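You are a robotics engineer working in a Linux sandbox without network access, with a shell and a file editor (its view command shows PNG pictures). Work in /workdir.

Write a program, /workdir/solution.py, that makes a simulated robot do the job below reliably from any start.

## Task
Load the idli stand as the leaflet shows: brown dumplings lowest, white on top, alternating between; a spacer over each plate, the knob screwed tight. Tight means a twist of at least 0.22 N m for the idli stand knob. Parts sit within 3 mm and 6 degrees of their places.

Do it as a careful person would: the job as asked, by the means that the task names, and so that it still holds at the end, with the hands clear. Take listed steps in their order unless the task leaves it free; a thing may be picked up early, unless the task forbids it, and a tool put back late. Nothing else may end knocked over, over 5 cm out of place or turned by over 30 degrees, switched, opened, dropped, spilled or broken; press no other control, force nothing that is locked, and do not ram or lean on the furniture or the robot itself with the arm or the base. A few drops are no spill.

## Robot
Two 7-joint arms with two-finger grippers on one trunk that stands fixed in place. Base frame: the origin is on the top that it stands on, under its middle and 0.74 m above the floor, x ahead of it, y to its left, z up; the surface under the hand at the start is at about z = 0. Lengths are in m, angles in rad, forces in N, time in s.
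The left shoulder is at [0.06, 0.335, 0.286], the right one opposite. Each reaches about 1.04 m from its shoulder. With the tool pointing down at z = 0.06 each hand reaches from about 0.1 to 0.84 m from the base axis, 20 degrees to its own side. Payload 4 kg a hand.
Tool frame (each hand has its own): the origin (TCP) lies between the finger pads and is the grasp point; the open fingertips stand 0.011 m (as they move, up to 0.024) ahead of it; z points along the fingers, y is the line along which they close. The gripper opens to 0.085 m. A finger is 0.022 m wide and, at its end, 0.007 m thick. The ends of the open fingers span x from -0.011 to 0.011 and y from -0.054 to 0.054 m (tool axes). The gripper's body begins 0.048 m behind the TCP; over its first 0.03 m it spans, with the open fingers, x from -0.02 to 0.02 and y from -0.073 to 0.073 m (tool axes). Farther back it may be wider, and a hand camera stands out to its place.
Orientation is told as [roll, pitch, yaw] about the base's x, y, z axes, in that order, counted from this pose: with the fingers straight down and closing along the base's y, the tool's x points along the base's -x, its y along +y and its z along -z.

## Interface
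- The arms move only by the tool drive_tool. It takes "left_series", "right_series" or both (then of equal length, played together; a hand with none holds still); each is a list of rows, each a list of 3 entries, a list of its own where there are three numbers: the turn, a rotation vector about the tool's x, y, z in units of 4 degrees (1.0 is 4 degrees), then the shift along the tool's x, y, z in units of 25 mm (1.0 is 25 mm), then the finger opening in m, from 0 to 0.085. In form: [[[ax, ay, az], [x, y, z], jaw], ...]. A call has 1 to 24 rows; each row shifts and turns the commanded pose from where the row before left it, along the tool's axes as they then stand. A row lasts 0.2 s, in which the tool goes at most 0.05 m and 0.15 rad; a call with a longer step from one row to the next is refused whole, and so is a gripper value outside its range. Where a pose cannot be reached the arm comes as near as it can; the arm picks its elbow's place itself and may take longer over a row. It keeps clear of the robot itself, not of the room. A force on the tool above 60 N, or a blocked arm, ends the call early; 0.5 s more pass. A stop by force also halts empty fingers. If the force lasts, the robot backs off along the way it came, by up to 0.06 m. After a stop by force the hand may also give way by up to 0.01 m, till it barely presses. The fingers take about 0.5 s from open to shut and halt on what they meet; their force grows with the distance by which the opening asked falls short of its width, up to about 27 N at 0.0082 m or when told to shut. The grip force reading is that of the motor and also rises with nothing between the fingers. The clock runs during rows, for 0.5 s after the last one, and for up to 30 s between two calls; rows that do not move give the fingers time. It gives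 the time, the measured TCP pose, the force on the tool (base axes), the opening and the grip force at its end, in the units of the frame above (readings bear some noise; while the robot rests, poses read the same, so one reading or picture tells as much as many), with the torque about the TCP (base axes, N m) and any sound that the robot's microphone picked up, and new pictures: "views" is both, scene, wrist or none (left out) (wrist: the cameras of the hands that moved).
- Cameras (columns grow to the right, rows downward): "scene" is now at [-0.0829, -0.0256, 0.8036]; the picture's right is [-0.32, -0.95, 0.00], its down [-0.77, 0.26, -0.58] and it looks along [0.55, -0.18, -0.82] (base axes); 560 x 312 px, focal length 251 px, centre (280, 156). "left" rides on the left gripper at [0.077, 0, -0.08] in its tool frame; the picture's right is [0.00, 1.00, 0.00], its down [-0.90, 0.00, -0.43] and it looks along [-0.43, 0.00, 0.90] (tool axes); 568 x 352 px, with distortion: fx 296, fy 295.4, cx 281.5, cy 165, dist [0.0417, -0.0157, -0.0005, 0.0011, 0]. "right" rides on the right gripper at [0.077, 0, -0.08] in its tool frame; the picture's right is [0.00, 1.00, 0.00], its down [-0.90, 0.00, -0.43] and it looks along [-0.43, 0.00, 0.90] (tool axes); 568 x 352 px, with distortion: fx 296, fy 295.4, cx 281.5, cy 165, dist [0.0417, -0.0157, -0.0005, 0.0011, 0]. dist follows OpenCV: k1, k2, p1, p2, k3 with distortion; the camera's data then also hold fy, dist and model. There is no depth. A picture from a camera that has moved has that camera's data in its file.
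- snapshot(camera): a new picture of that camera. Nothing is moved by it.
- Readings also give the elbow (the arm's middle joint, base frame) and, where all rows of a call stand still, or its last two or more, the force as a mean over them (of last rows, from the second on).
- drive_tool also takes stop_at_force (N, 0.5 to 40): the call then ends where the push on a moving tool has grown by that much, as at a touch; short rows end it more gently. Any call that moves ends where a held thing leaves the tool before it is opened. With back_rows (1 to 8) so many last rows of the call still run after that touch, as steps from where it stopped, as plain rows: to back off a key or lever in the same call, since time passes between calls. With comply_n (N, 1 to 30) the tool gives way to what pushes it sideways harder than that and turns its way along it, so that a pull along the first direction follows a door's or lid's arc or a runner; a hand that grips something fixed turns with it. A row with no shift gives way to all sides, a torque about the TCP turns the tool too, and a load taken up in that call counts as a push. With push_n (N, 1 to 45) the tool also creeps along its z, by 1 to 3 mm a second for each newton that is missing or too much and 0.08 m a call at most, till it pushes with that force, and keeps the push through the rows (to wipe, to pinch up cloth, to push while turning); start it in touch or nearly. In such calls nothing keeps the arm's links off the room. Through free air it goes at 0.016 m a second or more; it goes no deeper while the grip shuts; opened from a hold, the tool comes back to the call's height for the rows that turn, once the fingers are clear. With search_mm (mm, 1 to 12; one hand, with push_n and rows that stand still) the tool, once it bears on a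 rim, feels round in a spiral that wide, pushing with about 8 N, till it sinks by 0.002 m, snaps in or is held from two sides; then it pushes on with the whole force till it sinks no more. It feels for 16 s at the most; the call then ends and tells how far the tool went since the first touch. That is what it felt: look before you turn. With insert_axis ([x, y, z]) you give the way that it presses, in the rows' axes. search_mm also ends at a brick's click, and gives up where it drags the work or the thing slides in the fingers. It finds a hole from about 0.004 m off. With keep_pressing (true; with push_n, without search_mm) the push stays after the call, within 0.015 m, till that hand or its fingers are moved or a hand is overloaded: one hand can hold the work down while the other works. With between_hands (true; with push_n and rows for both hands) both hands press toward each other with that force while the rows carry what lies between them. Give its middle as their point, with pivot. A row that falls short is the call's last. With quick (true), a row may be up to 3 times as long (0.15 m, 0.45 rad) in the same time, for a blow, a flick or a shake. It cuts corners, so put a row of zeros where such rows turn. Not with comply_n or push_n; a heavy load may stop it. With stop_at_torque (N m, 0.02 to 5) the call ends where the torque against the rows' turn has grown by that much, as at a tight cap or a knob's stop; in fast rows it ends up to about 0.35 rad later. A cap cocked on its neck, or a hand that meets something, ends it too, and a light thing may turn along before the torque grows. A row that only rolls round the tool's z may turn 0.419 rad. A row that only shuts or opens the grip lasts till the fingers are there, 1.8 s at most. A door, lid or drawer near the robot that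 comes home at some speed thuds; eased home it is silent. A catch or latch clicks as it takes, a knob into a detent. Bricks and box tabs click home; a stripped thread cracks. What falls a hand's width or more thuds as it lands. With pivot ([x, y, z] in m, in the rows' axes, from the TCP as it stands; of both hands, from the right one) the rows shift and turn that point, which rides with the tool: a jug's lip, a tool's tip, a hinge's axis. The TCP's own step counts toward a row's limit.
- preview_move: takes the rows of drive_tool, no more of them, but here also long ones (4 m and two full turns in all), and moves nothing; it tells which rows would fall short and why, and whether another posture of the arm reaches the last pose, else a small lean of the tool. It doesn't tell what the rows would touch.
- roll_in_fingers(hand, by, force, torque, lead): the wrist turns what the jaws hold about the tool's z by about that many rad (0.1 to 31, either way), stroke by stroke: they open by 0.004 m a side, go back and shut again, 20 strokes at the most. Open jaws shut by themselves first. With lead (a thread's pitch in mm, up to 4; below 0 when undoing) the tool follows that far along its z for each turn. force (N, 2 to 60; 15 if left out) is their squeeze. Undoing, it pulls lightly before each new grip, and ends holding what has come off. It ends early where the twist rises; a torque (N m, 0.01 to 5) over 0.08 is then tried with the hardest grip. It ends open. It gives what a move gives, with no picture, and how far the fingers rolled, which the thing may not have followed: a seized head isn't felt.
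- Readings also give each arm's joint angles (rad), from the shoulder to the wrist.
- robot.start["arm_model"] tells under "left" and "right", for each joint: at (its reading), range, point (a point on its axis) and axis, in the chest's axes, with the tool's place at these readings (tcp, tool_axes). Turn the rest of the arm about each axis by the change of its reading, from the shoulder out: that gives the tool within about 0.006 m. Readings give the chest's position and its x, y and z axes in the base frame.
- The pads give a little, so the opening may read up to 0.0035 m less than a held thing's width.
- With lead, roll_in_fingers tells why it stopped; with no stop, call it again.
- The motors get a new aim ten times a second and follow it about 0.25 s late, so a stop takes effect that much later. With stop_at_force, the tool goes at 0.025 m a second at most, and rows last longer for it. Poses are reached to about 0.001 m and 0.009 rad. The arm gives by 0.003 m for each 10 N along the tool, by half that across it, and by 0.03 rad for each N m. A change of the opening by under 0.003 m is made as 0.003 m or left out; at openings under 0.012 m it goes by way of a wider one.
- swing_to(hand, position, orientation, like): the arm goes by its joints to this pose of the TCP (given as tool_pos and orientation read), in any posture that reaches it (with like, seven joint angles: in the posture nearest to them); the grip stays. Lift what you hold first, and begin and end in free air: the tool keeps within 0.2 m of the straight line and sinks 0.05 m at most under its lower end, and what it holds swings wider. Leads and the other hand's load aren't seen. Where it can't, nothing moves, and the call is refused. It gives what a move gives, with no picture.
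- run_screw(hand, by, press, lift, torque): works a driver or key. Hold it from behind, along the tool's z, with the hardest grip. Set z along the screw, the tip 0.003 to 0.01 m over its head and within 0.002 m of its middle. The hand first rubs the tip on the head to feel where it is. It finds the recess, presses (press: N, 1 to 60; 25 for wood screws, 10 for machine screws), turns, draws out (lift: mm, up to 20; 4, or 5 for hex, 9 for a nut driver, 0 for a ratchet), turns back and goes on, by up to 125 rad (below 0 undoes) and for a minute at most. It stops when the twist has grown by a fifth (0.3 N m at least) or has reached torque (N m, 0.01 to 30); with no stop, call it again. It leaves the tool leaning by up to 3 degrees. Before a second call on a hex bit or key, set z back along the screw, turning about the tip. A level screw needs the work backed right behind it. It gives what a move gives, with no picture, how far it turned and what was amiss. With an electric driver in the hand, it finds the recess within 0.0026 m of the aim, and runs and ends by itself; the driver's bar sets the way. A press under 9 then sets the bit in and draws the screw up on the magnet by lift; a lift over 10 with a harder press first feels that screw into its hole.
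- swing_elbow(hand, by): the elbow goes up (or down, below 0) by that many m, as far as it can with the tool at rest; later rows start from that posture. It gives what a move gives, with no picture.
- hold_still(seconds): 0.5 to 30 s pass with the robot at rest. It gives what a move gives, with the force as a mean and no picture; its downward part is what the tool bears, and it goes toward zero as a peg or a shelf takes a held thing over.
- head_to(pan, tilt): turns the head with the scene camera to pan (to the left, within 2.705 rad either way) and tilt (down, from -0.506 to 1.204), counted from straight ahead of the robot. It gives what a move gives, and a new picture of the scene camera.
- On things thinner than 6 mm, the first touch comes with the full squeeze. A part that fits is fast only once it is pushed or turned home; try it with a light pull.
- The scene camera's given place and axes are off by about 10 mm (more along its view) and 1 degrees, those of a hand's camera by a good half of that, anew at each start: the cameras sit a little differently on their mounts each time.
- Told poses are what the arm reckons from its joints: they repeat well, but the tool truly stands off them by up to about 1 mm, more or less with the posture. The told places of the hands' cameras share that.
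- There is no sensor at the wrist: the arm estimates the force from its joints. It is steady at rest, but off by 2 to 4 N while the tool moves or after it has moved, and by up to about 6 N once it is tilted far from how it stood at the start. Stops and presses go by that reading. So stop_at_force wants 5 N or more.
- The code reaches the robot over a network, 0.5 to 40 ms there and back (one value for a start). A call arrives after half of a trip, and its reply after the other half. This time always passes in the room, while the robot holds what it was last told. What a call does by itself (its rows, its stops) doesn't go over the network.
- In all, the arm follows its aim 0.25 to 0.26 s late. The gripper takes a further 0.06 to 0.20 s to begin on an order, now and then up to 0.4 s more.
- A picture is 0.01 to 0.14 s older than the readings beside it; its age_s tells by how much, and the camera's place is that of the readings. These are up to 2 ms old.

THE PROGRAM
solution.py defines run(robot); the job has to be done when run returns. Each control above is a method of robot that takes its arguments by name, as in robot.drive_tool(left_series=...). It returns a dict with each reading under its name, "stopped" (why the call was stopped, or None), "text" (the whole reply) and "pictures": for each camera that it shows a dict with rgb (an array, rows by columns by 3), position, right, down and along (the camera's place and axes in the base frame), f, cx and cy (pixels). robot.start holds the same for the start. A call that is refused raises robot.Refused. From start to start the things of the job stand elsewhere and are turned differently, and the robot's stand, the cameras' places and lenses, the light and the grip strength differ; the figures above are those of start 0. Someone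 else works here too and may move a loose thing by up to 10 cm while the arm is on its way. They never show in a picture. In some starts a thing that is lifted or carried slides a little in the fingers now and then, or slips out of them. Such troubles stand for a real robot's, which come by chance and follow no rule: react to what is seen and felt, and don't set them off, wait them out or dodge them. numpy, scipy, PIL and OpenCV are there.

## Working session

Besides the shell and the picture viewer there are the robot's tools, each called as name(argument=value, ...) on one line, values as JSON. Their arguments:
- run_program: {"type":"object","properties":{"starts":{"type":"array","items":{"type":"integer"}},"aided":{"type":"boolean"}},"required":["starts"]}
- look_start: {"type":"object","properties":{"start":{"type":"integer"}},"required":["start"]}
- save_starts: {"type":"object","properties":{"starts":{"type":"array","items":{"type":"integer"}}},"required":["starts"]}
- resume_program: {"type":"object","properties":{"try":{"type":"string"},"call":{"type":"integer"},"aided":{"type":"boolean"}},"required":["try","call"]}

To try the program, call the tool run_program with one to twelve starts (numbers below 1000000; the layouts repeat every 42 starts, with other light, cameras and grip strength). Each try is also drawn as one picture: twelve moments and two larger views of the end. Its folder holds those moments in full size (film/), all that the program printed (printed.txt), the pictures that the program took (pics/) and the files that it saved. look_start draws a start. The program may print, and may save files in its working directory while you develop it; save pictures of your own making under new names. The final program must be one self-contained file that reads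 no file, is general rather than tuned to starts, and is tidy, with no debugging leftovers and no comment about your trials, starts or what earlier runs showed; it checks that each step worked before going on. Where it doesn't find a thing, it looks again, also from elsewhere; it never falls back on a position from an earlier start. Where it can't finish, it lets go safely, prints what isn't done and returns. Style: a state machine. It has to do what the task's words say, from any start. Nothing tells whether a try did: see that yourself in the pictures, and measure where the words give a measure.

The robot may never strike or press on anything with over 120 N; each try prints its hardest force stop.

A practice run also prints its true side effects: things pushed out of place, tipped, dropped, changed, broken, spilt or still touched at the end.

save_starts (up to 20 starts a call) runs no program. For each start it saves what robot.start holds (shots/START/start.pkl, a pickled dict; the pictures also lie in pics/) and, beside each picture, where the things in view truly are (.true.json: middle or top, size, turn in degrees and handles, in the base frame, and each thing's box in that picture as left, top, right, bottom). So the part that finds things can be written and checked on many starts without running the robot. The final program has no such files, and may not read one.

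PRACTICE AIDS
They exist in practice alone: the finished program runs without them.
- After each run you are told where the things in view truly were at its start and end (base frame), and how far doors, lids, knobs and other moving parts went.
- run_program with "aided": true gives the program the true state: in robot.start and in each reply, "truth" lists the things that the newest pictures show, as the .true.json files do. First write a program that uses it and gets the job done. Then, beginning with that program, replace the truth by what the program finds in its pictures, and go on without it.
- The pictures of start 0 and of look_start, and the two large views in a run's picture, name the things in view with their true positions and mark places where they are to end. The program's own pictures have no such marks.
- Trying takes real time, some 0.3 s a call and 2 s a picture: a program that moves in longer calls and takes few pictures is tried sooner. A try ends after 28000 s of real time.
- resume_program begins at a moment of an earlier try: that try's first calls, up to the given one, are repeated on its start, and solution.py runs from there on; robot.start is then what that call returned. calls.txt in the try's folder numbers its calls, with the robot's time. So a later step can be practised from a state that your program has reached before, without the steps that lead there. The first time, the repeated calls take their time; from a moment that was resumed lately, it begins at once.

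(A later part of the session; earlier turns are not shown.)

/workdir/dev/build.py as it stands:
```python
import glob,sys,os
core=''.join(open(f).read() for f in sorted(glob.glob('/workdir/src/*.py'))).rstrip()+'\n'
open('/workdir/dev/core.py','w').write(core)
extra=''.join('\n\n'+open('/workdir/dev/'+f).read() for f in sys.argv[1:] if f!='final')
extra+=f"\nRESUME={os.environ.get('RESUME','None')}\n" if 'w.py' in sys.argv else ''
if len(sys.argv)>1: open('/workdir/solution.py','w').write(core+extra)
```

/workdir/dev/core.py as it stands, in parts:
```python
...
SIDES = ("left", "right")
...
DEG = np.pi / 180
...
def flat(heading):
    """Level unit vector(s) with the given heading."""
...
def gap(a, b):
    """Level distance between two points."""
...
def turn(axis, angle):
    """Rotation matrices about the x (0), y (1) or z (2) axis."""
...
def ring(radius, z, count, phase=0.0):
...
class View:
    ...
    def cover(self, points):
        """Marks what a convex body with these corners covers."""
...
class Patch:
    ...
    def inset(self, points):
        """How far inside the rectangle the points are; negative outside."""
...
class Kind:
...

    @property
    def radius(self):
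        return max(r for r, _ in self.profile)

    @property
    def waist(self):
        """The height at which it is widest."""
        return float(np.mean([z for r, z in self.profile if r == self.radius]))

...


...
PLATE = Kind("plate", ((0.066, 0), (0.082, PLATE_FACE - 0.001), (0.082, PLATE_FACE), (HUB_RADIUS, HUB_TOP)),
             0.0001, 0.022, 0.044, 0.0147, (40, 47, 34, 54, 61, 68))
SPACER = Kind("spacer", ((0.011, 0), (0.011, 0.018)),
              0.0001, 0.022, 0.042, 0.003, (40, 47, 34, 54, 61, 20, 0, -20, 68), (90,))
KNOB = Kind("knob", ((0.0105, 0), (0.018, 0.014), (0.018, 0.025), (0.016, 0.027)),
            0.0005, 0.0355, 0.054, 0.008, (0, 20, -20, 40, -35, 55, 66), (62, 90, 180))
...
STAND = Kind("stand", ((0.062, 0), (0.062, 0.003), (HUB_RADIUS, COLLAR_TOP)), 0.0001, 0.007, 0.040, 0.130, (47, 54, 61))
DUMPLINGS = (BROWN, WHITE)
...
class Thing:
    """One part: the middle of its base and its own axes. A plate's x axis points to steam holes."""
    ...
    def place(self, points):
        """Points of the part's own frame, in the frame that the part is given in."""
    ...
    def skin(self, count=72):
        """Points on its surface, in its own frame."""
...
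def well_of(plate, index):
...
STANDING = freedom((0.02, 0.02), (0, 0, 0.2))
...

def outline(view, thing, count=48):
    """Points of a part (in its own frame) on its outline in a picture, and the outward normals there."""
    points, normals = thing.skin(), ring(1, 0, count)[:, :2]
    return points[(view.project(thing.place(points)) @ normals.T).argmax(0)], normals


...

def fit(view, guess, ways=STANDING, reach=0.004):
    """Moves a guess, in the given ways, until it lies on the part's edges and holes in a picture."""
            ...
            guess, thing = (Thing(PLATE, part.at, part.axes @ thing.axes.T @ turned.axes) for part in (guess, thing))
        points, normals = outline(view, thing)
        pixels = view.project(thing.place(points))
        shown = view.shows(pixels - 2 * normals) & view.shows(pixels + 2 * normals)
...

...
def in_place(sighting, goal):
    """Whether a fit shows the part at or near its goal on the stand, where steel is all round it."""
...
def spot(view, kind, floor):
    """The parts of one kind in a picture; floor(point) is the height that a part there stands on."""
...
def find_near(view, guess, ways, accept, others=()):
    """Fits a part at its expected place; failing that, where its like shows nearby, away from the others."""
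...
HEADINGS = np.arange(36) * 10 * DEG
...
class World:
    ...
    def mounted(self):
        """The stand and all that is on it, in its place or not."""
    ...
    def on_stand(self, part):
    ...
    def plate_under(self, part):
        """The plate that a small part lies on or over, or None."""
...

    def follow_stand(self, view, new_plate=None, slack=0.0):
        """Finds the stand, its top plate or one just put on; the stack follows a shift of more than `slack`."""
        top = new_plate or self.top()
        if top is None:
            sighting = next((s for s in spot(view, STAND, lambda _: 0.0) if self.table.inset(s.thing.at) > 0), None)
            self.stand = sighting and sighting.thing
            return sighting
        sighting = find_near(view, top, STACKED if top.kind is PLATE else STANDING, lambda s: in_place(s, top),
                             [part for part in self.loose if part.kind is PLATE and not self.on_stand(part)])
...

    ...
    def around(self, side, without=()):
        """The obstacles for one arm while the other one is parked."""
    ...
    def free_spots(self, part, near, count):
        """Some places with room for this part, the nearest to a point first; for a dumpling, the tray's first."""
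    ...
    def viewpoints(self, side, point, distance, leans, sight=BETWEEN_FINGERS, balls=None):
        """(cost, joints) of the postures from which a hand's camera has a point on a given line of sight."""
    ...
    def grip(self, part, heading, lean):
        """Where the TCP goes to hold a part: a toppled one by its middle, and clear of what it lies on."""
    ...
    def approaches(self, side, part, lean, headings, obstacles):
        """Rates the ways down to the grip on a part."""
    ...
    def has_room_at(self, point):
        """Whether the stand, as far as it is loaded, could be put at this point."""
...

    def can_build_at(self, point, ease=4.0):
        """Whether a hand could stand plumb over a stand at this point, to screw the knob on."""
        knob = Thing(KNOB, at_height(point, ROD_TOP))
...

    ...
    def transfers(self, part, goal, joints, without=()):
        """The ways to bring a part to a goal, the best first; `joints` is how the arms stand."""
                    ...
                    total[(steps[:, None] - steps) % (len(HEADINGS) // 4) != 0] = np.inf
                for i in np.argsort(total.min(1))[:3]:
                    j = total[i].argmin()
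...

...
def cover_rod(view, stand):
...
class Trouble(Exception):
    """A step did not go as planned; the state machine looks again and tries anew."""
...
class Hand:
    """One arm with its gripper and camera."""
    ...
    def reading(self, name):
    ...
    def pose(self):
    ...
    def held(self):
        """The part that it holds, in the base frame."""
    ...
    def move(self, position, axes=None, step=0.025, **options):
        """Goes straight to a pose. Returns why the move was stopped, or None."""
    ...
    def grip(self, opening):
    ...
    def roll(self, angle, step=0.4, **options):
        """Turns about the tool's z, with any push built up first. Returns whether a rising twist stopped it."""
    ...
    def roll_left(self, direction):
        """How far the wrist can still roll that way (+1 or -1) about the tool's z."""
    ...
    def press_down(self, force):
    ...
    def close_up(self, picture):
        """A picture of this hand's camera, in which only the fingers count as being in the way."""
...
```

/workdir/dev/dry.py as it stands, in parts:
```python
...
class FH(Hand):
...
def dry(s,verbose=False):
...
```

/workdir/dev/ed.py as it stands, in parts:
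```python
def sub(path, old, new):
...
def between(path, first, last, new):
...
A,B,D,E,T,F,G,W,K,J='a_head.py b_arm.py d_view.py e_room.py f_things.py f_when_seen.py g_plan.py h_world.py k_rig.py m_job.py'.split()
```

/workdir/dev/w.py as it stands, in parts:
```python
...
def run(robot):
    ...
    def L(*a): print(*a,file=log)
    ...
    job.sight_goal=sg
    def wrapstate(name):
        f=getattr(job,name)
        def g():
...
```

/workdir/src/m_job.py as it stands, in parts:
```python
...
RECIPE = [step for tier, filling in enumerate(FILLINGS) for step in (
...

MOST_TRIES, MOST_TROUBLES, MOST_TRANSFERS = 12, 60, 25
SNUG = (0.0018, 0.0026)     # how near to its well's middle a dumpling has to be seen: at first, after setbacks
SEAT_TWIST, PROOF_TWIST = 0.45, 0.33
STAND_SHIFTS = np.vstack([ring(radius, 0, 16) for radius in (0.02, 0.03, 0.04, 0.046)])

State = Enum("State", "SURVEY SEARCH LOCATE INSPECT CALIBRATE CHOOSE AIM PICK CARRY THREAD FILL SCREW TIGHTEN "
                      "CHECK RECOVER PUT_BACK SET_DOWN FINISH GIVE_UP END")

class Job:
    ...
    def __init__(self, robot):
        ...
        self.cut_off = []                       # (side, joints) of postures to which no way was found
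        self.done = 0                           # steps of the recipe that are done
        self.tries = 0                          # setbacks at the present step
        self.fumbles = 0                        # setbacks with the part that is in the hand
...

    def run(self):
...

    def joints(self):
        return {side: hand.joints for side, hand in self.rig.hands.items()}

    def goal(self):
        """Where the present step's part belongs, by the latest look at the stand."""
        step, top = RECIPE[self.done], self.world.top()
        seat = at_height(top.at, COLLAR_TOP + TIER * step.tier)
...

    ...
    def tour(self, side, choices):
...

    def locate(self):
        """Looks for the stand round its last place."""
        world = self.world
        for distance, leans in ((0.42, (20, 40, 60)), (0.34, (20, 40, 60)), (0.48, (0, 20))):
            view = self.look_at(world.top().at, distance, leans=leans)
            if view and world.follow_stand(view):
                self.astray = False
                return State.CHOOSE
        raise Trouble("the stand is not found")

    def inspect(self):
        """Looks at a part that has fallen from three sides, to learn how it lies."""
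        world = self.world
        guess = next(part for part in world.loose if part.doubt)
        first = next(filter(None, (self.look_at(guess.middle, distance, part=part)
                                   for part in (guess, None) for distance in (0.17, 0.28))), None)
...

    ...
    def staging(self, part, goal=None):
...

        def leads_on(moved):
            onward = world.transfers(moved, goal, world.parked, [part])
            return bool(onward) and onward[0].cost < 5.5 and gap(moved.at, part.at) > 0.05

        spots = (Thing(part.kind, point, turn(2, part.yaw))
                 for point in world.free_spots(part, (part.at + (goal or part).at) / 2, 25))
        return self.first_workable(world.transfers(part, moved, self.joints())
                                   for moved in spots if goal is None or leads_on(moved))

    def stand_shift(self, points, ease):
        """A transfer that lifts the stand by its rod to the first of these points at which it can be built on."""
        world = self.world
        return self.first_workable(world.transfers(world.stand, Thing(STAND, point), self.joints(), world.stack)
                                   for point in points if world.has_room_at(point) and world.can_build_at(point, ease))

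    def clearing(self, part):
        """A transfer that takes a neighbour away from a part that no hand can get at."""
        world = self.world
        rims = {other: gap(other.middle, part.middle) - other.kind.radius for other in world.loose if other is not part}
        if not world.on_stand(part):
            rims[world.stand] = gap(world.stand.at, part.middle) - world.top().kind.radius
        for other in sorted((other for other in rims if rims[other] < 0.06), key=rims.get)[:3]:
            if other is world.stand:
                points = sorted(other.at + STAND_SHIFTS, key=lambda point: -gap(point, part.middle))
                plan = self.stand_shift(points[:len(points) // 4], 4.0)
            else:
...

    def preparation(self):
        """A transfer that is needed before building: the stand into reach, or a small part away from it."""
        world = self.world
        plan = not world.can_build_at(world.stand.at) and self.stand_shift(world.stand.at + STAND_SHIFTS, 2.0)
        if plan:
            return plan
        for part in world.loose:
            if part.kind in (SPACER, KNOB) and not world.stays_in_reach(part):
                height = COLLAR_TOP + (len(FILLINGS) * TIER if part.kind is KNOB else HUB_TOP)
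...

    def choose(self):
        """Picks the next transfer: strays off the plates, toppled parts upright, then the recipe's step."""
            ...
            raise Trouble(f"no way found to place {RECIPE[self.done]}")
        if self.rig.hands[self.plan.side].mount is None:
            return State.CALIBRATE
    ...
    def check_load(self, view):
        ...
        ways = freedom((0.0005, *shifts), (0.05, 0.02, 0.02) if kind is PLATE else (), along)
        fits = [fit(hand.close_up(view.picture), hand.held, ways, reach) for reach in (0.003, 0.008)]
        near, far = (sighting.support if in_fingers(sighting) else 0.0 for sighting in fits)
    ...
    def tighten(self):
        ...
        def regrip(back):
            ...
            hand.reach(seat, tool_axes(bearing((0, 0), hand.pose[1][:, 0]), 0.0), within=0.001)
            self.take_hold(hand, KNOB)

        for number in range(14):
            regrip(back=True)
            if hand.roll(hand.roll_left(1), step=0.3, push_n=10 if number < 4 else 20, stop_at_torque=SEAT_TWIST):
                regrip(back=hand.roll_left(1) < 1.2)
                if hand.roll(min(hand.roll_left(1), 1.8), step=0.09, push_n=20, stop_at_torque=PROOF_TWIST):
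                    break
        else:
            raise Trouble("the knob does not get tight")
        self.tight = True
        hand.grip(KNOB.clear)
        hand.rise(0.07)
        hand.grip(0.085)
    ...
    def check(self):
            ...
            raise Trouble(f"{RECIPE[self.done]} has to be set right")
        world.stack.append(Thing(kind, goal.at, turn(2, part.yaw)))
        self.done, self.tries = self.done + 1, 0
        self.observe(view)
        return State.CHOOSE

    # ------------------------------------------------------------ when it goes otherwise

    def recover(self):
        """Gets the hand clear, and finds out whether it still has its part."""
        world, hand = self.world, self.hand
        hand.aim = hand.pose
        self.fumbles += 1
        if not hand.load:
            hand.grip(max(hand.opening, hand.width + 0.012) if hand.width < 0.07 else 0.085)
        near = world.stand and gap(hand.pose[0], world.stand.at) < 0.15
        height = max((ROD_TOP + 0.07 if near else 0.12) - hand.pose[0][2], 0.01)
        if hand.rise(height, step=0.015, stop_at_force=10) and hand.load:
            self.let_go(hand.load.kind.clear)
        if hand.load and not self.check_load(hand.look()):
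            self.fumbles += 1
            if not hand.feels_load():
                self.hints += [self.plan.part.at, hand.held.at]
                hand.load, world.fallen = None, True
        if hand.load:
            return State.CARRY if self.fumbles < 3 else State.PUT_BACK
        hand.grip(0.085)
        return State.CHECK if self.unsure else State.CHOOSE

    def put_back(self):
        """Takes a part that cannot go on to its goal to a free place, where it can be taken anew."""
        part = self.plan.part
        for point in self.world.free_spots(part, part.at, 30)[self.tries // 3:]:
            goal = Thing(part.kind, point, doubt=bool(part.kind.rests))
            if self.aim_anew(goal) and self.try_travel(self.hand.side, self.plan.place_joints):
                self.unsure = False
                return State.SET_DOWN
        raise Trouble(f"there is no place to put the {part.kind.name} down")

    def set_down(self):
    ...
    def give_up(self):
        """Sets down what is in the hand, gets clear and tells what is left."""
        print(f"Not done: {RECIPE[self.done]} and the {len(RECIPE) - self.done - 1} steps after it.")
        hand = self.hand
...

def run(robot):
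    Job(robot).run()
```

```bash
cd /workdir/dev; cat t2.py; cat st.py; echo ----; cat dry.py; echo ----; cat inj.py; echo ----; cat pre2.py; echo ---; cat pre1.py; echo ---; cat lk.py; cat sm.py
```

```text
from lk import *
import os
R=[]
for d in sorted(glob.glob('/workdir/runs/061*')+glob.glob('/workdir/runs/055*')):
    ls=looks(os.path.basename(d))
    for i,l in enumerate(ls):
        if l['state']!='check' or l['done'] not in (5,11,17,18): continue
        v=view(l); th=things(l); stk=[t for t,q in zip(th,l['things']) if q[3]]
        top=[t for t in stk if t.kind is PLATE][-1]; stand=[t for t in th if t.kind is STAND][0]
        s=find_near(v,top,STACKED,lambda s:in_place(s,top))
        if not s: continue
        P=Thing(PLATE,at_height(s.thing.at,top.at[2]),turn(2,s.thing.yaw if s.holes else top.yaw)); stand.at=at_height(P.at,0)
        cover_rod(v,stand)
        for k in [t for t in stk if t.kind is SPACER][-1:]+([Thing(KNOB,at_height(P.at,0.155))] if l['done']==18 else []): v.cover(Thing(k.kind,at_height(P.at,k.at[2])).place(1.05*k.skin(24)))
        T=truth(l); TP=[t for t in T if t.kind is PLATE and abs(t.at[2]-top.at[2])<0.004]
        for t in stk:
            if t.kind not in DUMPLINGS or t.at[2]<top.at[2]: continue
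            w=min((well_of(P,j) for j in range(4)),key=lambda w:gap(w,t.at)); g=Thing(t.kind,w)
            f=fit(v,g,STANDING,0.006); ok=in_place(f,g)
            D=[x for x in T if x.kind is t.kind and np.linalg.norm(x.at-w)<0.012]
            tr=min(gap(D[0].at,well_of(TP[0],j)) for j in range(4))*1e3 if D and TP else np.nan
            sight=w+0.012*UP-v.origin; slant=np.arccos(-sight[2]/np.linalg.norm(sight))/DEG
            R.append((t.kind is BROWN,l['done']==18,ok,f.shown if f else 0,f.support if f else 0,gap(f.thing.at,w)*1e3 if f else np.nan,tr,slant))
            if ok and f.shown>0.7 and R[-1][5]>2.4: print(d[-11:],i,np.round(R[-1],2).tolist())
R=np.array(R,float); np.save('t2.npy',R)
for b in (0,1):
  for k in (0,1):
    r=R[(R[:,0]==b)&(R[:,1]==k)]
    if len(r): g=r[(r[:,2]>0)&(r[:,3]>0.7)]; print('brown',b,'knob',k,len(r),'usable',len(g),'shown>0.7 but not ok',((r[:,2]==0)&(r[:,3]>0.7)).sum(),'>2.6',(g[:,5]>2.6).sum(),'pct',np.percentile(g[:,5],[50,90,99]),'diff sd',np.nanstd(g[:,5]-g[:,6]).round(2))
"""state(run, look) -> Job with fake hands in the world of that look"""
import re,pickle,os
from dry import *
import lk
def state(run,i,start=None):
    ls=lk.looks(run); l=ls[i]; s=start or int(run.split('start')[1])
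    st=pickle.load(open(f'/workdir/shots/{s}/start.pkl','rb'))
    W=World({h:Arm(st,h) for h in SIDES})
    t=[x for x in open(f'/workdir/runs/{run}/log.txt') if x.startswith('survey') and 'table' in x][-1]
    n=[float(x) for x in re.findall(r'-?\d+\.?\d*',t.split('table')[1])]
    W.table=Patch(np.array(n[:3])/1e3,n[3]*DEG,TABLE_SIZE); W.leaflet=Patch(np.array(n[4:7])/1e3,n[3]*DEG,np.array([LEAFLET_WIDTH,LEAFLET_DEPTH])); W.tray=Patch(np.array(n[7:10])/1e3,n[10]*DEG,TRAY_SIZE)
    W.choose_parking()
    for nme,a,x,stk in l['things']:
        t=Thing(lk.KINDS[nme],a,x)
        if t.kind is STAND: W.stand=t
        else: (W.stack if stk else W.loose).append(t)
    job=fake(W); job.done=len(W.stack)
    return job,ls
----
import sys,time,os
os.environ['OMP_NUM_THREADS']='1'; os.environ['OPENBLAS_NUM_THREADS']='1'
sys.path.insert(0,'/workdir/dev'); os.chdir('/workdir/dev')
from lay import *
np.set_printoptions(precision=3,suppress=True,linewidth=200)
class FH(Hand):
    def __init__(s,side,arm,j): s.side=side; s.arm=arm; s.j=j; s.load=None; s.mount=np.zeros(6); s.w=0.085; s.swings=0
    joints=property(lambda s:s.j); pose=property(lambda s:s.arm.forward(s.j)[:2]); width=property(lambda s:s.w)
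    def swing(s,j): s.j=j; s.swings+=1
def cached(s):
    f=f'/tmp/lay{s}.pkl'
    if not os.path.exists(f):
        st,W=world(s); pickle.dump(({k:st[k] for k in('arm_model','chest position')},[(p.centre,p.heading,p.size) for p in(W.table,W.leaflet,W.tray)],[(t.kind.name,t.at,t.axes) for t in W.loose+[W.stand]]),open(f,'wb'))
    st,P,T=pickle.load(open(f,'rb')); W=World({h:Arm(st,h) for h in SIDES}); K={k.name:k for k in(PLATE,SPACER,KNOB,BROWN,WHITE,STAND)}
    W.table,W.leaflet,W.tray=[Patch(*p) for p in P]; T=[Thing(K[n],a,x) for n,a,x in T]; W.stand=T[-1]; W.loose=T[:-1]
    W.choose_parking()
    D=[t for t in W.loose if t.kind in DUMPLINGS]
    P=W.tray.local([t.at for t in D])[:,:2]; G=np.c_[(np.round(P[:,0]/0.0685-0.5)+0.5),np.round(P[:,1]/0.0685)]*0.0685
    W.tray.centre=W.tray.world(np.r_[(P-G).mean(0)+0.003,0])
    for x in (-1.5,-0.5,0.5,1.5):
        for y in (-1,0,1):
            p=W.tray.world((x*0.0685,y*0.0685,0.004))
            if all(gap(p,t.at)>0.035 for t in D): W.loose.append(Thing(BROWN if W.lacking(BROWN)>0 else WHITE,p))
    rng=np.random.default_rng(s); made=[]
    for k in (PLATE,SPACER,KNOB):
        while W.lacking(k)>0:
            t=Thing(k,W.stand.at.copy()); S=np.array(W.free_spots(t,t.at,40)); S=S[W.table.local(S)[:,1]<0.15]; t.at=S[rng.integers(len(S))]; W.loose.append(t); made.append(k.name)
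    return W,made
def mk(s):
    W,made=cached(s); return fake(W),made
def fake(W):
    job=Job.__new__(Job)
    class R: pass
    job.rig=R(); job.rig.hands={h:FH(h,W.arms[h],W.parked[h]) for h in SIDES}
    job.world=W; job.hand=job.rig.hands['right']; job.plan=None; job.done=job.tries=job.fumbles=job.troubles=0; job.hints=[]; job.cut_off=[]; job.forget=lambda p:None; job.written_off=99; job.unsure=job.astray=job.tight=False
    return job
def dry(s,verbose=False):
    job,made=mk(s); W=job.world; t0=time.time(); out=[]; worst=0; sides=''
    while job.done<len(RECIPE) and job.tries<3 and len(out)<8:
        try:
            t1=time.time(); job.choose(); p=job.plan
            if verbose: print(job.done,p.part.kind.name,p.side,round(p.pick_lean/DEG),round(p.cost,1),p.part.at,p.goal.at,round(time.time()-t1,1))
            job.travel(p.side,p.pick_joints); h=job.hand
            pos,ax=h.pose; h.load=p.part.seen_from(pos-W.hover(p.part),ax); h.w=p.part.kind.width
            if p.part is W.stand: W.stand.at=p.goal.at; out.append('stand'); h.load=None; h.w=.085; h.j=p.place_joints; continue
            W.loose.remove(p.part)
            try: job.travel(p.side,p.place_joints)
            except Trouble: W.loose.append(p.part); raise
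            finally: h.load=None; h.w=0.085
            worst=max(worst,p.cost); sides+=p.side[0]
            if job.building(): W.stack.append(p.goal); job.done+=1; job.tries=0
            else: W.loose.append(p.goal); out.append(f'stage#{job.done}:{p.part.kind.name[:5]}')
        except Trouble as e: job.tries+=1; out.append(f'!#{job.done}:{str(e)[:14]}')
    print(s,'OK ' if job.done==len(RECIPE) else 'FAIL',f'{time.time()-t0:.0f}s worst {worst:.1f} sw {sum(h.swings for h in job.rig.hands.values())}',sides,W.stand.at[:2],*out,made or '',flush=True)
if __name__=='__main__':
    A=[int(a) for a in sys.argv[1:] if a.isdigit()]
    if 'v' in sys.argv: dry(A[0],True)
    else:
        from multiprocessing import Pool
        with Pool(2) as P: P.map(dry,A or range(30),1)
----
"""Planner coverage: drop the present small part at random and see whether a plan exists."""
from dry import *
import copy
def drop(W,kind,rng,mode,src):
    for _ in range(2000):
        if mode=='stand': p=W.stand.at+rng.uniform(0.07,0.15)*flat(rng.uniform(0,6.3))
        elif mode=='way': u=rng.random(); p=u*W.stand.at+(1-u)*src+np.r_[rng.normal(0,0.08,2),0]
        else: p=src+np.r_[rng.normal(0,0.035,2),0]
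        p=at_height(p,0); r=kind.radius
        if W.table.inset(p)<0.01 or gap(p,(0,0))<0.056+r or W.leaflet.inset(p)>-r: continue
        if -r<W.tray.inset(p)<0.006+r: continue
        if any(gap(p,a.shoulder)<0.06+r for a in W.arms.values()): continue
        if gap(p,W.stand.at)<(0.062+r if kind is SPACER else 0.075+r): continue
        if any(gap(p,t.middle)<t.kind.radius+r for t in W.loose): continue
        tilt=rng.choice((0,)+kind.rests)*DEG
        return resting(kind,p,W.ground(p),tilt,rng.uniform(0,6.3))
def go(s):
    job,made=mk(s); W=job.world; rng=np.random.default_rng(s+SEED); out=[]
    while job.done<len(RECIPE) and job.tries<3:
        try: job.choose()
        except Trouble: job.tries+=1; continue
        p=job.plan
        if p.part is W.stand: W.stand.at=p.goal.at; continue
        W.loose.remove(p.part)
        if job.building() and p.part.kind.rests and (p.part.kind not in DUMPLINGS or rng.random()<0.35):
            mode=rng.choice(['stand','stand','way','near']); part=drop(W,p.part.kind,rng,mode,p.part.at); W.loose.append(part); t0=time.time()
            job.cut_off=[]
            plan=job.staging(part) if part.upset else job.workable(W.transfers(part,job.goal(),job.joints())) or job.staging(part,job.goal())
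            line=f"{s} #{job.done} {part.kind.name[:6]} {mode} tilt {part.tilt/DEG:.0f} d {gap(part.middle,W.stand.at)*1e3:.0f} at {part.middle[:2]} {time.time()-t0:.0f}s "+(f"ok {plan.cost:.1f} {plan.pick_lean/DEG:.0f}/{plan.place_lean/DEG:.0f}" if plan else 'NONE')
            print(line,flush=True)
            if not plan: pickle.dump((W,job.done),open(f'/tmp/inj_{s}_{job.done}_{SEED}.pkl','wb'))
            W.loose.remove(part)
        if job.building(): W.stack.append(p.goal); job.done+=1; job.tries=0
        else: W.loose.append(p.goal)
SEED=int(sys.argv[1])
from multiprocessing import Pool
with Pool(2) as P: P.map(go,[int(a) for a in sys.argv[2:]] or range(30),1)
----
def probe(job,L,G,mm):
    h=job.hand; seat=job.goal().at+0.004*UP+grip_offset(KNOB,0.,0.)
    def T():
        r=[t for t in G['raw'] if t['name'] in('idli stand foot','idli stand knob')]
        return [(t['name'][-4:],t['yaw'],mm(t['centre']).tolist()) for t in r]
    def regrip(back):
        h.move(h.pose[0]); h.grip(KNOB.clear)
        if back: h.roll(-h.roll_left(-1))
        h.reach(seat,tool_axes(bearing((0,0),h.pose[1][:,0]),0.0),within=0.001); h.grip(0.0)
    def rep(tag): print(tag,'z',mm(h.pose[0])[2],'Fz',h.reading('ft_force')[2],'Tz',h.reading('wrist_torque')[2],'yaw %.0f'%(bearing((0,0),h.pose[1][:,0])/DEG),'w',h.width,h.reading('grasp_force'))
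    h.opening=0.0
    for n in range(10):
        regrip(True); rep('gripped'); h.press_down(12); rep('  pressed')
        s=h.roll(h.roll_left(1),step=0.3,stop_at_torque=0.4); rep(f'  rolled {s}')
        if s: break
    for P in (0,6,12,18):
        regrip(True); h.rig.call('snapshot',camera=h.side) if 0 else h.look(); print('P',P,T()); rep('gripped')
        if P: h.press_down(P); rep('  pressed')
        for k in range(3):
            h.roll(0.2,step=0.05); rep('  rolled')
        h.look(); print('   ',T())
    h.move(h.pose[0]); h.grip(KNOB.clear); h.rise(0.07); h.look()
    job.tighten=lambda: State.END
---
def tuck(job,kind,d,lean,L):
    W=job.world; part=next(p for p in W.loose if p.kind is kind); best=None
    for side,lean in product(SIDES,np.array([lean,61,55])*DEG):
        if job.rig.hands[side].mount is None: continue
        ob=W.around(side,[part]); pick=W.approaches(side,part,lean,HEADINGS,ob); i=pick.cost.argmin()
        for ang in W.stack[0].yaw+np.arange(8)*45*DEG:
            goal=Thing(kind,W.stand.at+0.125*flat(ang)); r=W.approaches(side,goal,lean,np.array([ang+np.pi]),ob); c=r.cost.min()+pick.cost.min()-10*lean+3*abs(wrap(ang-W.stack[0].yaw,np.pi/2))
            if any(gap(goal.at,p.at)<0.07 for p in W.loose if p is not part): continue
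            if np.isfinite(c) and (best is None or c<best[0].cost): best=Transfer(c,side,part,goal,HEADINGS[i//2],lean,lean,pick.joints.reshape(-1,7)[i],r.joints.reshape(-1,7)[r.cost.argmin()]),ang
    job.plan,ang=best; job.pick(); h=job.hand; job.travel(h.side,job.plan.place_joints); goal=job.plan.goal
    job.present(goal,0.03); job.present(goal,0.001,step=0.005)
    h.move(h.aim[0]+(d-0.125)*flat(ang),step=0.004,stop_at_force=8); L('tucked at',h.held.at,gap(h.held.at,W.stand.at))
    h.load=None; h.grip(kind.clear); h.move(h.aim[0]+0.06*flat(ang),step=0.01); h.rise(0.12); h.grip(0.085); W.fallen=True; job.hints.append(W.stand.at.copy())
def scenario(job,L):
    RECIPE[:]=RECIPE[:10]+RECIPE[12:15]+RECIPE[18:]; job.transfers=17; job.world.fallen=True
    ch=job.choose; todo={11:(SPACER,0.079,68),13:(KNOB,0.093,66)}
    def choose():
        if job.done in todo: tuck(job,*todo.pop(job.done),L)
        return ch()
    job.choose=choose
---
import pickle, sys, glob
sys.path.insert(0,'/workdir/dev')
from core import *
from mont import mont
np.set_printoptions(precision=1,suppress=True,linewidth=200)
KINDS={k.name:k for k in (PLATE,SPACER,KNOB,BROWN,WHITE,STAND)}
TK={'idli stand foot':STAND,'idli plate':PLATE,'brass spacer':SPACER,'ragi dumpling':BROWN,'rice dumpling':WHITE,'idli stand knob':KNOB}
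def mm(v): return (np.asarray(v)*1e3).round(1)
def looks(run):
    if isinstance(run,str): return pickle.load(open(glob.glob(f"/workdir/runs/{run}/looks.pkl")[0],"rb"))
    return pickle.load(open(glob.glob(f'/workdir/runs/{run:03d}_*/looks.pkl')[0],'rb'))
def view(l):
    v=View(dict(l['pic'],rgb=cv2.imdecode(l['pic']['rgb'],-1)),l['mount']); v.hidden=cv2.imdecode(l['hidden'],-1); return v
def things(l): return [Thing(KINDS[n],a,x) for n,a,x,s in l['things']]
def held(l): return l['load'] and Thing(KINDS[l['load'][0]],*l['load'][1:]).carried_to(*l['pose'])
def truth(l):
    out=[]
    for t in l['truth'] or []:
        if t['name'] in TK:
            k=TK[t['name']]; th=Thing(k,at_height(t['centre'],0 if k is STAND else t['centre'][2]-k.height/2),turn(2,np.radians(t['yaw']))); th.raw=t; out.append(th)
    return out
def draw(v,ths,scale=2,col=(255,0,0),img=None,dim=True):
    if img is None:
        img=v.rgb.copy()
        if dim: img[v.hidden>0]=(img[v.hidden>0]*0.75).astype(np.uint8)
        img=cv2.resize(img,None,fx=scale,fy=scale,interpolation=cv2.INTER_CUBIC)
    for t in ths:
        if t is None: continue
        p,n=outline(v,t)
        for q in (v.project(t.place(p))+0.5)*scale-0.5: cv2.circle(img,tuple(np.round(q).astype(int).tolist()),1,col,-1)
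        if t.kind is PLATE:
            for q in (v.project(t.place(STEAM_HOLES))+0.5)*scale-0.5: cv2.circle(img,tuple(np.round(q).astype(int).tolist()),5,col,1)
    return img
def show(ls,idx,out='/workdir/dev/m1.png',cols=2,scale=1.4,marks=True):
    ims=[]
    for i in idx:
        l=ls[i]; v=view(l)
        im=draw(v,(things(l)+[held(l)]) if marks else [],scale,dim=marks)
        cv2.putText(im,f"{i} {l['state']} #{l['done']}",(5,18),0,0.6,(0,0,255),2); ims.append(im)
    while len(ims)%cols: ims.append(np.zeros_like(ims[0]))
    cv2.imwrite(out,np.vstack([np.hstack(ims[i:i+cols]) for i in range(0,len(ims),cols)])[...,::-1])
def desc(s):
    return s and f"{s.thing.kind.name} at {mm(s.thing.at)} yaw {s.thing.yaw/DEG:.1f} tilt {s.thing.tilt/DEG:.1f} shown {s.shown:.2f} sup {s.support:.2f} holes {len(s.holes)} in {[round(x,2) for x in s.inside.values()]} dl {s.contrast('light'):.2f} dw {s.contrast('warmth'):.2f}"
if __name__=='__main__':
    ls=looks(int(sys.argv[1]) if sys.argv[1].isdigit() else sys.argv[1]); idx=[int(a) for a in sys.argv[2:] if a.isdigit()]
    show(ls,idx,cols=min(len(idx),2 if len(idx)<5 else 3),scale=1.4 if len(idx)<5 else 1,marks='raw' not in sys.argv)
import sys,glob,re
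for f in sorted(glob.glob(f'/workdir/runs/{sys.argv[1]}*/log.txt')):
    s=open(f).read(); W=[float(x) for x in re.findall(r'INWELL (\S+)',s)]
    t=[float(x) for x in re.findall(r'goal-truth .*? tilt\d+/(\S+)',s)]
    n={k:len(re.findall(rf'^{k} ',s,re.M)) for k in('search','inspect','calibrate','locate','put_back')}
    print(f.split('/')[3],'inwell',len(W),'max',max(W,default=0),'mean %.1f'%(sum(W)/max(len(W),1)),'tilt',max(t,default=0),{k:v for k,v in n.items() if v},'dabs',len(re.findall(r'force on the tool changed',s)),'scatter',re.findall(r'scatter (\S+)',s))
```

```bash
cd /workdir/dev; cp -r ../src /tmp/src_before12; cat > e1.py <<'EOF'
from ed import *
# 1. first sighting of the stand
between(W,'''        if top is None:
            sighting = next(''','''        sighting = find_near(view, top''','''        if top is None:
            return self.discover_stand(view)
''')
sub(W,'''    def follow_stand(self, view, new_plate=None, slack=0.0):''','''    def discover_stand(self, view):
        """Takes the best sighting of a bare stand, if it is plain enough not to be a half-hidden plate."""
        plates = [part for part in self.loose if part.kind is PLATE]
        sightings = [s for s in spot(view, STAND, lambda _: 0.0) if s.shown > 0.7 and self.table.inset(s.thing.at) > 0
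                     and all(gap(s.thing.at, plate.at) > PLATE.radius for plate in plates)]
        sighting = max(sightings, key=lambda s: s.shown * s.support, default=None)
        self.stand = sighting and sighting.thing
        return sighting

    def follow_stand(self, view, new_plate=None, slack=0.0):''')
between(J,'    def locate(self):','    def inspect(self):','''    def locate(self):
        """Looks for the stand round its last place. A bare stand that is not there is searched for anew."""
        world = self.world
        aside = 0.06 * min(self.tries // 2, 1) * flat(2.4 * self.tries)
        for distance, leans in ((0.42, (20, 40, 60)), (0.34, (20, 40, 60)), (0.48, (0, 20))):
            view = self.look_at(world.top().at + aside, distance, leans=leans)
            if view and world.follow_stand(view):
                self.astray = False
                return State.CHOOSE
        if world.mounted() == [world.stand]:
            self.hints.append(world.stand.at)
            world.stand, self.astray = None, False
        raise Trouble("the stand is not found")

''')
# 2. stand out of reach
sub(J,'''STAND_SHIFTS = np.vstack([ring(radius, 0, 16) for radius in (0.02, 0.03, 0.04, 0.046)])''',
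'''NEAR_SHIFTS = np.vstack([ring(radius, 0, 16) for radius in (0.02, 0.03, 0.04, 0.046)])     # of the stand
FAR_SHIFTS = np.vstack([ring(radius, 0, 16) for radius in (0.07, 0.10, 0.13, 0.16)])''')
between(J,'        def leads_on(moved):','    def clearing(self, part):','''        def leads_on(moved):
            onward = world.transfers(moved, goal, world.parked, [part])
            return bool(onward) and onward[0].cost < 5.5

        spots = (Thing(part.kind, point, turn(2, part.yaw))
                 for point in world.free_spots(part, (part.at + (goal or part).at) / 2, 25)
                 if gap(point, part.at) > 0.05)
        return self.first_workable(world.transfers(part, moved, self.joints())
                                   for moved in spots if goal is None or leads_on(moved))

    def stand_shift(self, shifts, ease):
        """A transfer that lifts the stand by its rod, by the first of these shifts after which it can be built on."""
        world, stand, goal = self.world, self.world.stand, self.goal()
        points = (stand.at + shift for shift in shifts
                  if world.stand_can_go(shift) and world.can_build_at(stand.at + shift, ease)
                  and world.within_reach(Thing(goal.kind, goal.at + shift)))
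        return self.first_workable(world.transfers(stand, Thing(STAND, point), self.joints(), world.stack)
                                   for point in points)

    def relocation(self):
        """A transfer that brings the stand into reach, by as short a way as will do."""
        return (self.stand_shift(NEAR_SHIFTS, 2.0) or self.stand_shift(NEAR_SHIFTS, 3.5)
                or self.stand_shift(FAR_SHIFTS, 2.0))

''')
sub(J,'''                points = sorted(other.at + STAND_SHIFTS, key=lambda point: -gap(point, part.middle))
                plan = self.stand_shift(points[:len(points) // 4], 4.0)''','''                shifts = sorted(NEAR_SHIFTS, key=lambda shift: -gap(other.at + shift, part.middle))
                plan = self.stand_shift(shifts[:len(shifts) // 4], 4.0)''')
between(J,'    def preparation(self):','        for part in world.loose:\n            if part.kind in (SPACER, KNOB)','''    def preparation(self):
        """A transfer that takes a small part away from the stand, before the plates make it hard to get at."""
        world = self.world
''')
between(J,'    def choose(self):','        if self.rig.hands[self.plan.side].mount is None:','''    def ways_ahead(self, parts, goal):
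        """Transfers that lead on to the present step, in their order of choice; None for each that cannot be made."""
        world = self.world
        yield from (self.staging(part) for part in world.loose if part.upset)
        if not world.can_build_at(world.stand.at, 6.5 if world.stack else 4.0):
            yield self.relocation()
        if not world.stack:
            yield self.preparation()
        yield from (self.workable(world.transfers(part, goal, self.joints())) for part in parts)
        if world.within_reach(goal):
            yield from (self.staging(part, goal) for part in parts)
            yield from map(self.clearing, self.candidates())
        yield self.relocation()

    def choose(self):
        """Picks the next transfer: strays off the plates, toppled parts upright, then the recipe's step."""
        world, step = self.world, self.step
        if self.astray:
            return State.LOCATE
        if world.stand and any(part.doubt for part in world.loose):
            return State.INSPECT
        self.written_off = min(self.written_off, self.missing())
        if step and (self.missing() > self.written_off or not world.stand or not self.candidates()):
            return State.SEARCH
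        if self.review_due and (not step or step.kind in (PLATE, KNOB)) and not any(map(world.on_stand, world.loose)):
            return State.REVIEW
        if not step:
            return State.FINISH
        goal, parts = self.goal(), [part for part in self.candidates() if not part.upset]
        self.cut_off = []
        in_the_way = [part for part in world.loose if part not in parts and (
            world.on_stand(part) or goal.kind is PLATE and world.plate_under(part))]
        if not in_the_way and parts and goal.kind.rests and np.linalg.norm(parts[0].at - goal.at) < SNUG[0]:
            world.loose.remove(parts[0])
            return State.CHECK
        plans = map(self.staging, in_the_way) if in_the_way else self.ways_ahead(parts, goal)
        self.plan = next(filter(None, plans), None)
        if self.plan is None:
            for part in in_the_way or self.candidates():
                self.forget(part)
            raise Trouble(f"no way found to place {step}")
''')
between(W,'    def can_build_at(self, point, ease=4.0):','        """Whether a hand could stand plumb','''    def stand_can_go(self, shift):
        """Whether there is room for the stand after this shift, and on its way there."""
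        length = np.linalg.norm(shift)
        return all(self.has_room_at(self.stand.at + shift * way / length)
                   for way in [*np.arange(0.05, length, 0.02), length])

    def within_reach(self, goal):
        """Whether a hand could get at a goal on the stand, were the stand's load not in its way."""
        return any(self.approaches(side, goal, lean, HEADINGS[::2], self.around(side, self.mounted())).cost.min() < 7
                   for lean in np.multiply(goal.kind.leans, DEG) for side in SIDES)

    def can_build_at(self, point, ease):
''')
sub(W,'''                for i in np.argsort(total.min(1))[:3]:''','''                if part.kind is STAND:      # it is moved in a straight line, without a turn
                    total[~np.eye(len(total), dtype=bool)] = np.inf
                for i in np.argsort(total.min(1))[:3]:''')
# 3. tightening
sub(J,'SEAT_TWIST, PROOF_TWIST = 0.45, 0.33','''SEAT_TWIST, PROOF_TWIST = 0.39, 0.33        # N m
STAND_PRESS = 15                            # N on the knob, so that the stand does not turn along''')
between(J,'''            self.take_hold(hand, KNOB)

''','''        else:
            raise Trouble("the knob does not get tight")''','''            self.take_hold(hand, KNOB)
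            hand.press_down(STAND_PRESS)

        for number in range(18):
            regrip(back=True)
            if hand.roll(hand.roll_left(1), step=0.3, stop_at_torque=SEAT_TWIST) or number >= 8:
                regrip(back=hand.roll_left(1) < 1.2)
                if hand.roll(min(hand.roll_left(1), 1.8), step=0.09, stop_at_torque=PROOF_TWIST):
                    break
''')
sub(J,'''        self.tight = True
        hand.grip(KNOB.clear)''','''        self.tight = True
        hand.move(hand.pose[0])
        hand.grip(KNOB.clear)''')
# 4. the spacer in the fingers
between(F,'def outline(view, thing, count=48):','    return points[(view.project','''def outline(view, thing, skin=None):
    """Points of a part, or of some of its skin, on its outline in a picture, and the outward normals there."""
    points, normals = thing.skin() if skin is None else skin, ring(1, 0, 48)[:, :2]
''')
sub(F,'def fit(view, guess, ways=STANDING, reach=0.004):','def fit(view, guess, ways=STANDING, reach=0.004, skin=None):')
sub(F,'        points, normals = outline(view, thing)\n','        points, normals = outline(view, thing, skin)\n')
sub(J,'''        fits = [fit(hand.close_up(view.picture), hand.held, ways, reach) for reach in (0.003, 0.008)]''',
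'''        top_face = ring(SPACER.radius, SPACER.height, 72) if kind is SPACER and not hand.held.upset else None
        fits = [fit(hand.close_up(view.picture), hand.held, ways, reach, top_face) for reach in (0.003, 0.008)]''')
# 5. review
sub(J,'''        self.done = 0                           # steps of the recipe that are done
''','''        self.placed = {}                        # step of the recipe: the part that has been seen in its place
        self.review_due = False                 # whether the top plate's dumplings may have been disturbed
        self.redone = 0                         # steps that a review has taken back
''')
sub(J,'''    def joints(self):
        return {side''','''    @property
    def step(self):
        """The first step of the recipe that is not done, or None."""
        return next((step for step in RECIPE if step not in self.placed), None)

    def joints(self):
        return {side''')
sub(J,'''    def goal(self):
        """Where the present step's part belongs, by the latest look at the stand."""
        step, top = RECIPE[self.done], self.world.top()''','''    def goal(self, step=None):
        """Where the part of a step, or of the present one, belongs by the latest look at the stand."""
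        step, top = step or self.step, self.world.top()''')
sub(J,'''        world.stack.append(Thing(kind, goal.at, turn(2, part.yaw)))
        self.done, self.tries = self.done + 1, 0
        self.observe(view)
        return State.CHOOSE
''','''        world.stack.append(Thing(kind, goal.at, turn(2, part.yaw)))
        self.placed[self.step] = world.stack[-1]
        self.tries, self.review_due = 0, self.redone < MOST_REDONE
        self.observe(view)
        return State.CHOOSE

    def review(self):
        """Looks whether the top plate's dumplings still sit well, and takes back the steps of those that do not."""
        world, side, top = self.world, self.hand.side, self.world.top()
        self.review_due = False
        offsets = {step: [] for step, part in self.placed.items()
                   if part.kind in DUMPLINGS and world.plate_under(part) is top}
        choices = [joints for cost, joints in world.viewpoints(side, top.middle, 0.24, (20, 5, 35)) if cost < 7]
        views = filter(world.follow_stand, self.tour(side, choices))
        doubted = []
        for limit, view in zip(STILL_SNUG, views):
            cover_rod(view, world.stand)
            for part in world.stack:
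                if part.kind in (SPACER, KNOB) and part.at[2] > top.at[2]:
                    view.cover(part.place(1.05 * part.skin(24)))
            for step, seen in offsets.items():
                goal = self.goal(step)
                sighting = fit(view, goal, STANDING, 0.006)
                if in_place(sighting, goal) and sighting.shown > 0.7:
                    seen.append((sighting.thing.at - goal.at)[:2])
            doubted = [step for step, seen in offsets.items() if not seen or np.hypot(*np.mean(seen, 0)) > limit]
            if not doubted:
                break
        for step in doubted:
            part = self.placed.pop(step)
            world.stack.remove(part)
            world.loose.append(Thing(part.kind, part.at, doubt=True))
        self.redone += len(doubted)
        if doubted:
            world.fallen = True
            raise Trouble(f"{doubted[0]} no longer sits well")
        return State.CHOOSE
''')
sub(J,'MOST_TRIES, MOST_TROUBLES, MOST_TRANSFERS = 12, 60, 25','MOST_TRIES, MOST_TROUBLES, MOST_TRANSFERS, MOST_REDONE = 12, 60, 25, 4')
sub(J,'''SNUG = (0.0018, 0.0026)     # how near to its well's middle a dumpling has to be seen: at first, after setbacks
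''','''SNUG = (0.0018, 0.0026)                     # how far off its well's middle a dumpling may be: at first, after setbacks
STILL_SNUG = (0.0020, 0.0023, 0.0026)       # the same at a review, by the mean of one, two and three views
''')
sub(J,'"CHECK RECOVER','"CHECK REVIEW RECOVER')
sub(J,'''                hand.load, world.fallen = None, True
''','''                hand.load, world.fallen, self.review_due = None, True, self.redone < MOST_REDONE
''')
sub(J,'''        print(f"Not done: {RECIPE[self.done]} and the {len(RECIPE) - self.done - 1} steps after it.")''',
'''        print("Not done:", ", ".join(str(step) for step in RECIPE if step not in self.placed) or "the last look")''')
s=open('/workdir/src/m_job.py').read().replace('RECIPE[self.done]','self.step'); open('/workdir/src/m_job.py','w').write(s)
# dev tools
DONE='''
Job.done=property(lambda s:len(s.placed),lambda s,n:setattr(s,'placed',dict(zip(RECIPE[:n],s.world.stack))))
'''
sub('./w.py','def run(robot):',DONE+'def run(robot):')
sub('./dry.py','class FH(Hand):',DONE+'class FH(Hand):')
sub('./dry.py','job.unsure=job.astray=job.tight=False','job.unsure=job.astray=job.tight=job.review_due=False')
sub('./w.py',"    def wrapstate(name):","""    _fit=fit
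    def ft(v,g,*a,**k):
        s=_fit(v,g,*a,**k)
        if G['state']=='review' and g.kind in DUMPLINGS:
            D=[d for d in G['truth'] if d.kind is g.kind and np.linalg.norm(d.at-g.at)<0.012]; P=[q for q in G['truth'] if q.kind is PLATE and abs(q.at[2]-W.top().at[2])<0.004]
            L('   rev',len(looks)-1,g.kind.name[:5],s and '%.1f sup %.2f shown %.2f'%(gap(s.thing.at,g.at)*1e3,s.support,s.shown),in_place(s,g),'TRUE %.1f tilt %s'%(min(gap(D[0].at,well_of(P[0],i)) for i in range(4))*1e3,D[0].raw['tilt']) if D and P else '')
        return s
    globals()['fit']=ft
    def wrapstate(name):""")
EOF
./py e1.py && ./py build.py && ./py unused.py; grep -n "self.done\|STAND_SHIFTS\|outline(" ../src/*.py; awk 'length>120{print FILENAME": "FNR}' ../src/*.py
```

```text
['carry', 'give_up', 'check', 'fill', 'finish', 'calibrate', 'recover', 'tighten', 'locate', 'inspect', 'survey', '__str__']
../src/f_when_seen.py:29:def outline(view, thing, skin=None):
../src/f_when_seen.py:103:        points, normals = outline(view, thing, skin)
```

```bash
cd /workdir/dev; cat > e2.py <<'EOF'
from ed import *
sub(J,'''            yield from map(self.clearing, self.candidates())
        yield self.relocation()
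''','''            yield from map(self.clearing, self.candidates())
        else:
            yield self.relocation()
''')
sub('./w.py',"    def wrapstate(name):","""    _roll=Hand.roll
    def rl(h,a,step=0.4,**o):
        z=h.pose[0][2]; f=h.bears; j=h.joints[6]; s=_roll(h,a,step,**o)
        if 'stop_at_torque' in o: L('   stroke %.2f of %.2f step %.2f'%(abs(h.joints[6]-j),a,step),s,'z %.1f -> %.1f F %.1f -> %.1f Tz %.2f'%(z*1e3,h.pose[0][2]*1e3,f,h.bears,h.reading('wrist_torque')[2]),h.width,h.reading('grasp_force'))
        return s
    Hand.roll=rl
    def wrapstate(name):""")
EOF
./py e2.py; RESUME="('061_start91',112,'TIGHTEN','right')" ./py build.py w.py; grep -n "tighten\|screw" ../runs/061_start91/log.txt | cut -c1-200
```

```text
177:screw [546] looks 112-112 t1029 r945 2nd top err [ 1.2  4.  -0. ] yaw1.9 tilt0/0
189:tighten [558] looks 113-112 t1202 r1098 
```

resume_program(try="061_start91", call=558, aided=true)

```text
start 91: the program ran to its end; ended at 1174 s after 79 calls; force stops 0; side effects: none; picture: runs/063_start91/film.png
truly, at the start (base frame, m): idli stand foot middle [0.357, 0.189, 0.081], turned -171.0 degrees; idli plate middle [0.225, 0.401, 0.013], turned -89.0 degrees; brass spacer middle [-0.005, 0.121, 0.009], turned 167.0 degrees; ragi dumpling middle [0.256, -0.007, 0.021], turned -84.0 degrees; ragi dumpling middle [0.331, -0.068, 0.021], turned -47.0 degrees; ragi dumpling middle [0.405, -0.129, 0.021], turned -10.0 degrees; ragi dumpling middle [0.276, -0.21, 0.021], turned 27.0 degrees; idli plate middle [0.42, 0.38, 0.013], turned -70.0 degrees; brass spacer middle [0.124, 0.107, 0.009], turned 66.0 degrees; ragi dumpling middle [0.392, 0.007, 0.021], turned 64.0 degrees; rice dumpling middle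 [0.263, -0.074, 0.021], turned 101.0 degrees; ragi dumpling middle [0.337, -0.135, 0.021], turned 138.0 degrees; rice dumpling middle [0.411, -0.197, 0.021], turned 175.0 degrees; idli plate middle [0.184, 0.666, 0.013], turned -101.0 degrees; brass spacer middle [0.173, 0.043, 0.009], turned 159.0 degrees; rice dumpling middle [0.324, 0.0, 0.021], turned -148.0 degrees
truly, at the end (base frame, m): idli stand foot middle [0.357, 0.187, 0.081], turned -174.0 degrees; idli plate middle [0.357, 0.187, 0.079], turned -98.0 degrees; brass spacer middle [0.356, 0.187, 0.145], turned 106.0 degrees; ragi dumpling middle [0.31, 0.193, 0.041], turned -18.0 degrees; idli plate middle [0.356, 0.187, 0.035], turned -54.0 degrees; ragi dumpling middle [0.363, 0.231, 0.041], turned 42.0 degrees; rice dumpling middle [0.31, 0.192, 0.128], turned 26.0 degrees; ragi dumpling middle [0.329, 0.225, 0.084], turned 109.0 degrees; rice dumpling middle [0.401, 0.18, 0.128], turned 153.0 degrees; idli plate middle [0.356, 0.187, 0.123], turned -53.0 degrees; rice dumpling middle [0.393, 0.213, 0.084], turned -55.0 degrees; rice dumpling middle [0.35, 0.141, 0.128], turned -168.0 degrees; rice dumpling middle [0.361, 0.232, 0.128], turned 111.0 degrees; idli stand knob middle [0.357, 0.187, 0.169], turned -118.0 degrees
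The idli stand is loaded and its knob is tight.
tilted []
done 19 troubles 0 real 99
```

```bash
cd /workdir/dev; cut -c1-220 ../runs/063_start91/log.txt
```

```text
survey [0] looks 0-1 t28 r22 table [297. 195.   0.] 270 leaflet [619.5 175.    0. ] tray [ 330.9 -104.4    0. ] 96
   hold 0.0355 19.7
   stroke 4.20 of 5.24 step 0.30 False z 189.8 -> 187.9 F -14.3 -> -8.1 Tz 0.00 0.0355 19.7
   hold 0.0352 19.4
   stroke 3.92 of 4.83 step 0.30 False z 189.2 -> 187.6 F -15.1 -> -13.2 Tz 0.02 0.0352 20.0
   hold 0.0355 20.4
   stroke 4.05 of 4.96 step 0.30 False z 189.7 -> 188.0 F -15.0 -> -13.3 Tz 0.08 0.0355 19.7
   hold 0.0355 19.7
   stroke 3.94 of 4.87 step 0.30 False z 189.1 -> 187.4 F -14.6 -> -11.6 Tz -0.04 0.0355 19.2
   hold 0.0355 19.1
   stroke 3.82 of 4.84 step 0.30 False z 188.8 -> 187.1 F -15.4 -> -11.8 Tz 0.02 0.0355 19.6
   hold 0.0355 20.0
   stroke 3.90 of 4.84 step 0.30 False z 189.2 -> 187.4 F -15.6 -> -10.7 Tz 0.02 0.0355 19.8
   hold 0.0359 20.0
   stroke 3.88 of 4.83 step 0.30 False z 188.8 -> 186.8 F -14.2 -> -10.1 Tz 0.12 0.0355 19.6
   hold 0.0355 20.1
     * 63 drive_tool stopped in row 4 (right hand): the torque grew by the amount asked; the com  [357.7 186.9 184.7] F [1.5, 0.1, 3.6] Tz -0.1 w 0.0355 19.5
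   stroke 0.55 of 4.92 step 0.30 True z 189.8 -> 184.7 F -15.6 -> -3.6 Tz -0.10 0.0355 19.5
   hold 0.0355 19.6
     * 69 drive_tool stopped in row 6 (right hand): the torque grew by the amount asked; the com  [356.1 187.4 185.4] F [2.0, 0.6, 4.8] Tz -0.1 w 0.0355 19.9
   stroke 0.31 of 1.80 step 0.09 True z 189.0 -> 185.4 F -14.8 -> -4.8 Tz -0.10 0.0355 19.9
tighten [0] looks 0--1 t1164 r94 
check [73] looks 0-0 t1166 r96 goal-truth [-0.8 -1.  -1.5] tilt0/0 top [ 0.2 -1.  -0. ] yaw0.2 tilt0/0
choose [75] looks 1-0 t1166 r96 
   rev 1 white 1.8 sup 1.00 shown 1.00 True TRUE 1.5 tilt 0
   rev 1 white 0.4 sup 1.00 shown 1.00 True TRUE 0.6 tilt 0
   rev 1 white 1.0 sup 1.00 shown 0.90 True TRUE 0.8 tilt 0
   rev 1 white 1.3 sup 1.00 shown 1.00 True TRUE 1.5 tilt 0
review [75] looks 1-1 t1168 r98 
choose [77] looks 2-1 t1168 r98 
finish [77] looks 2-1 t1174 r99 
```

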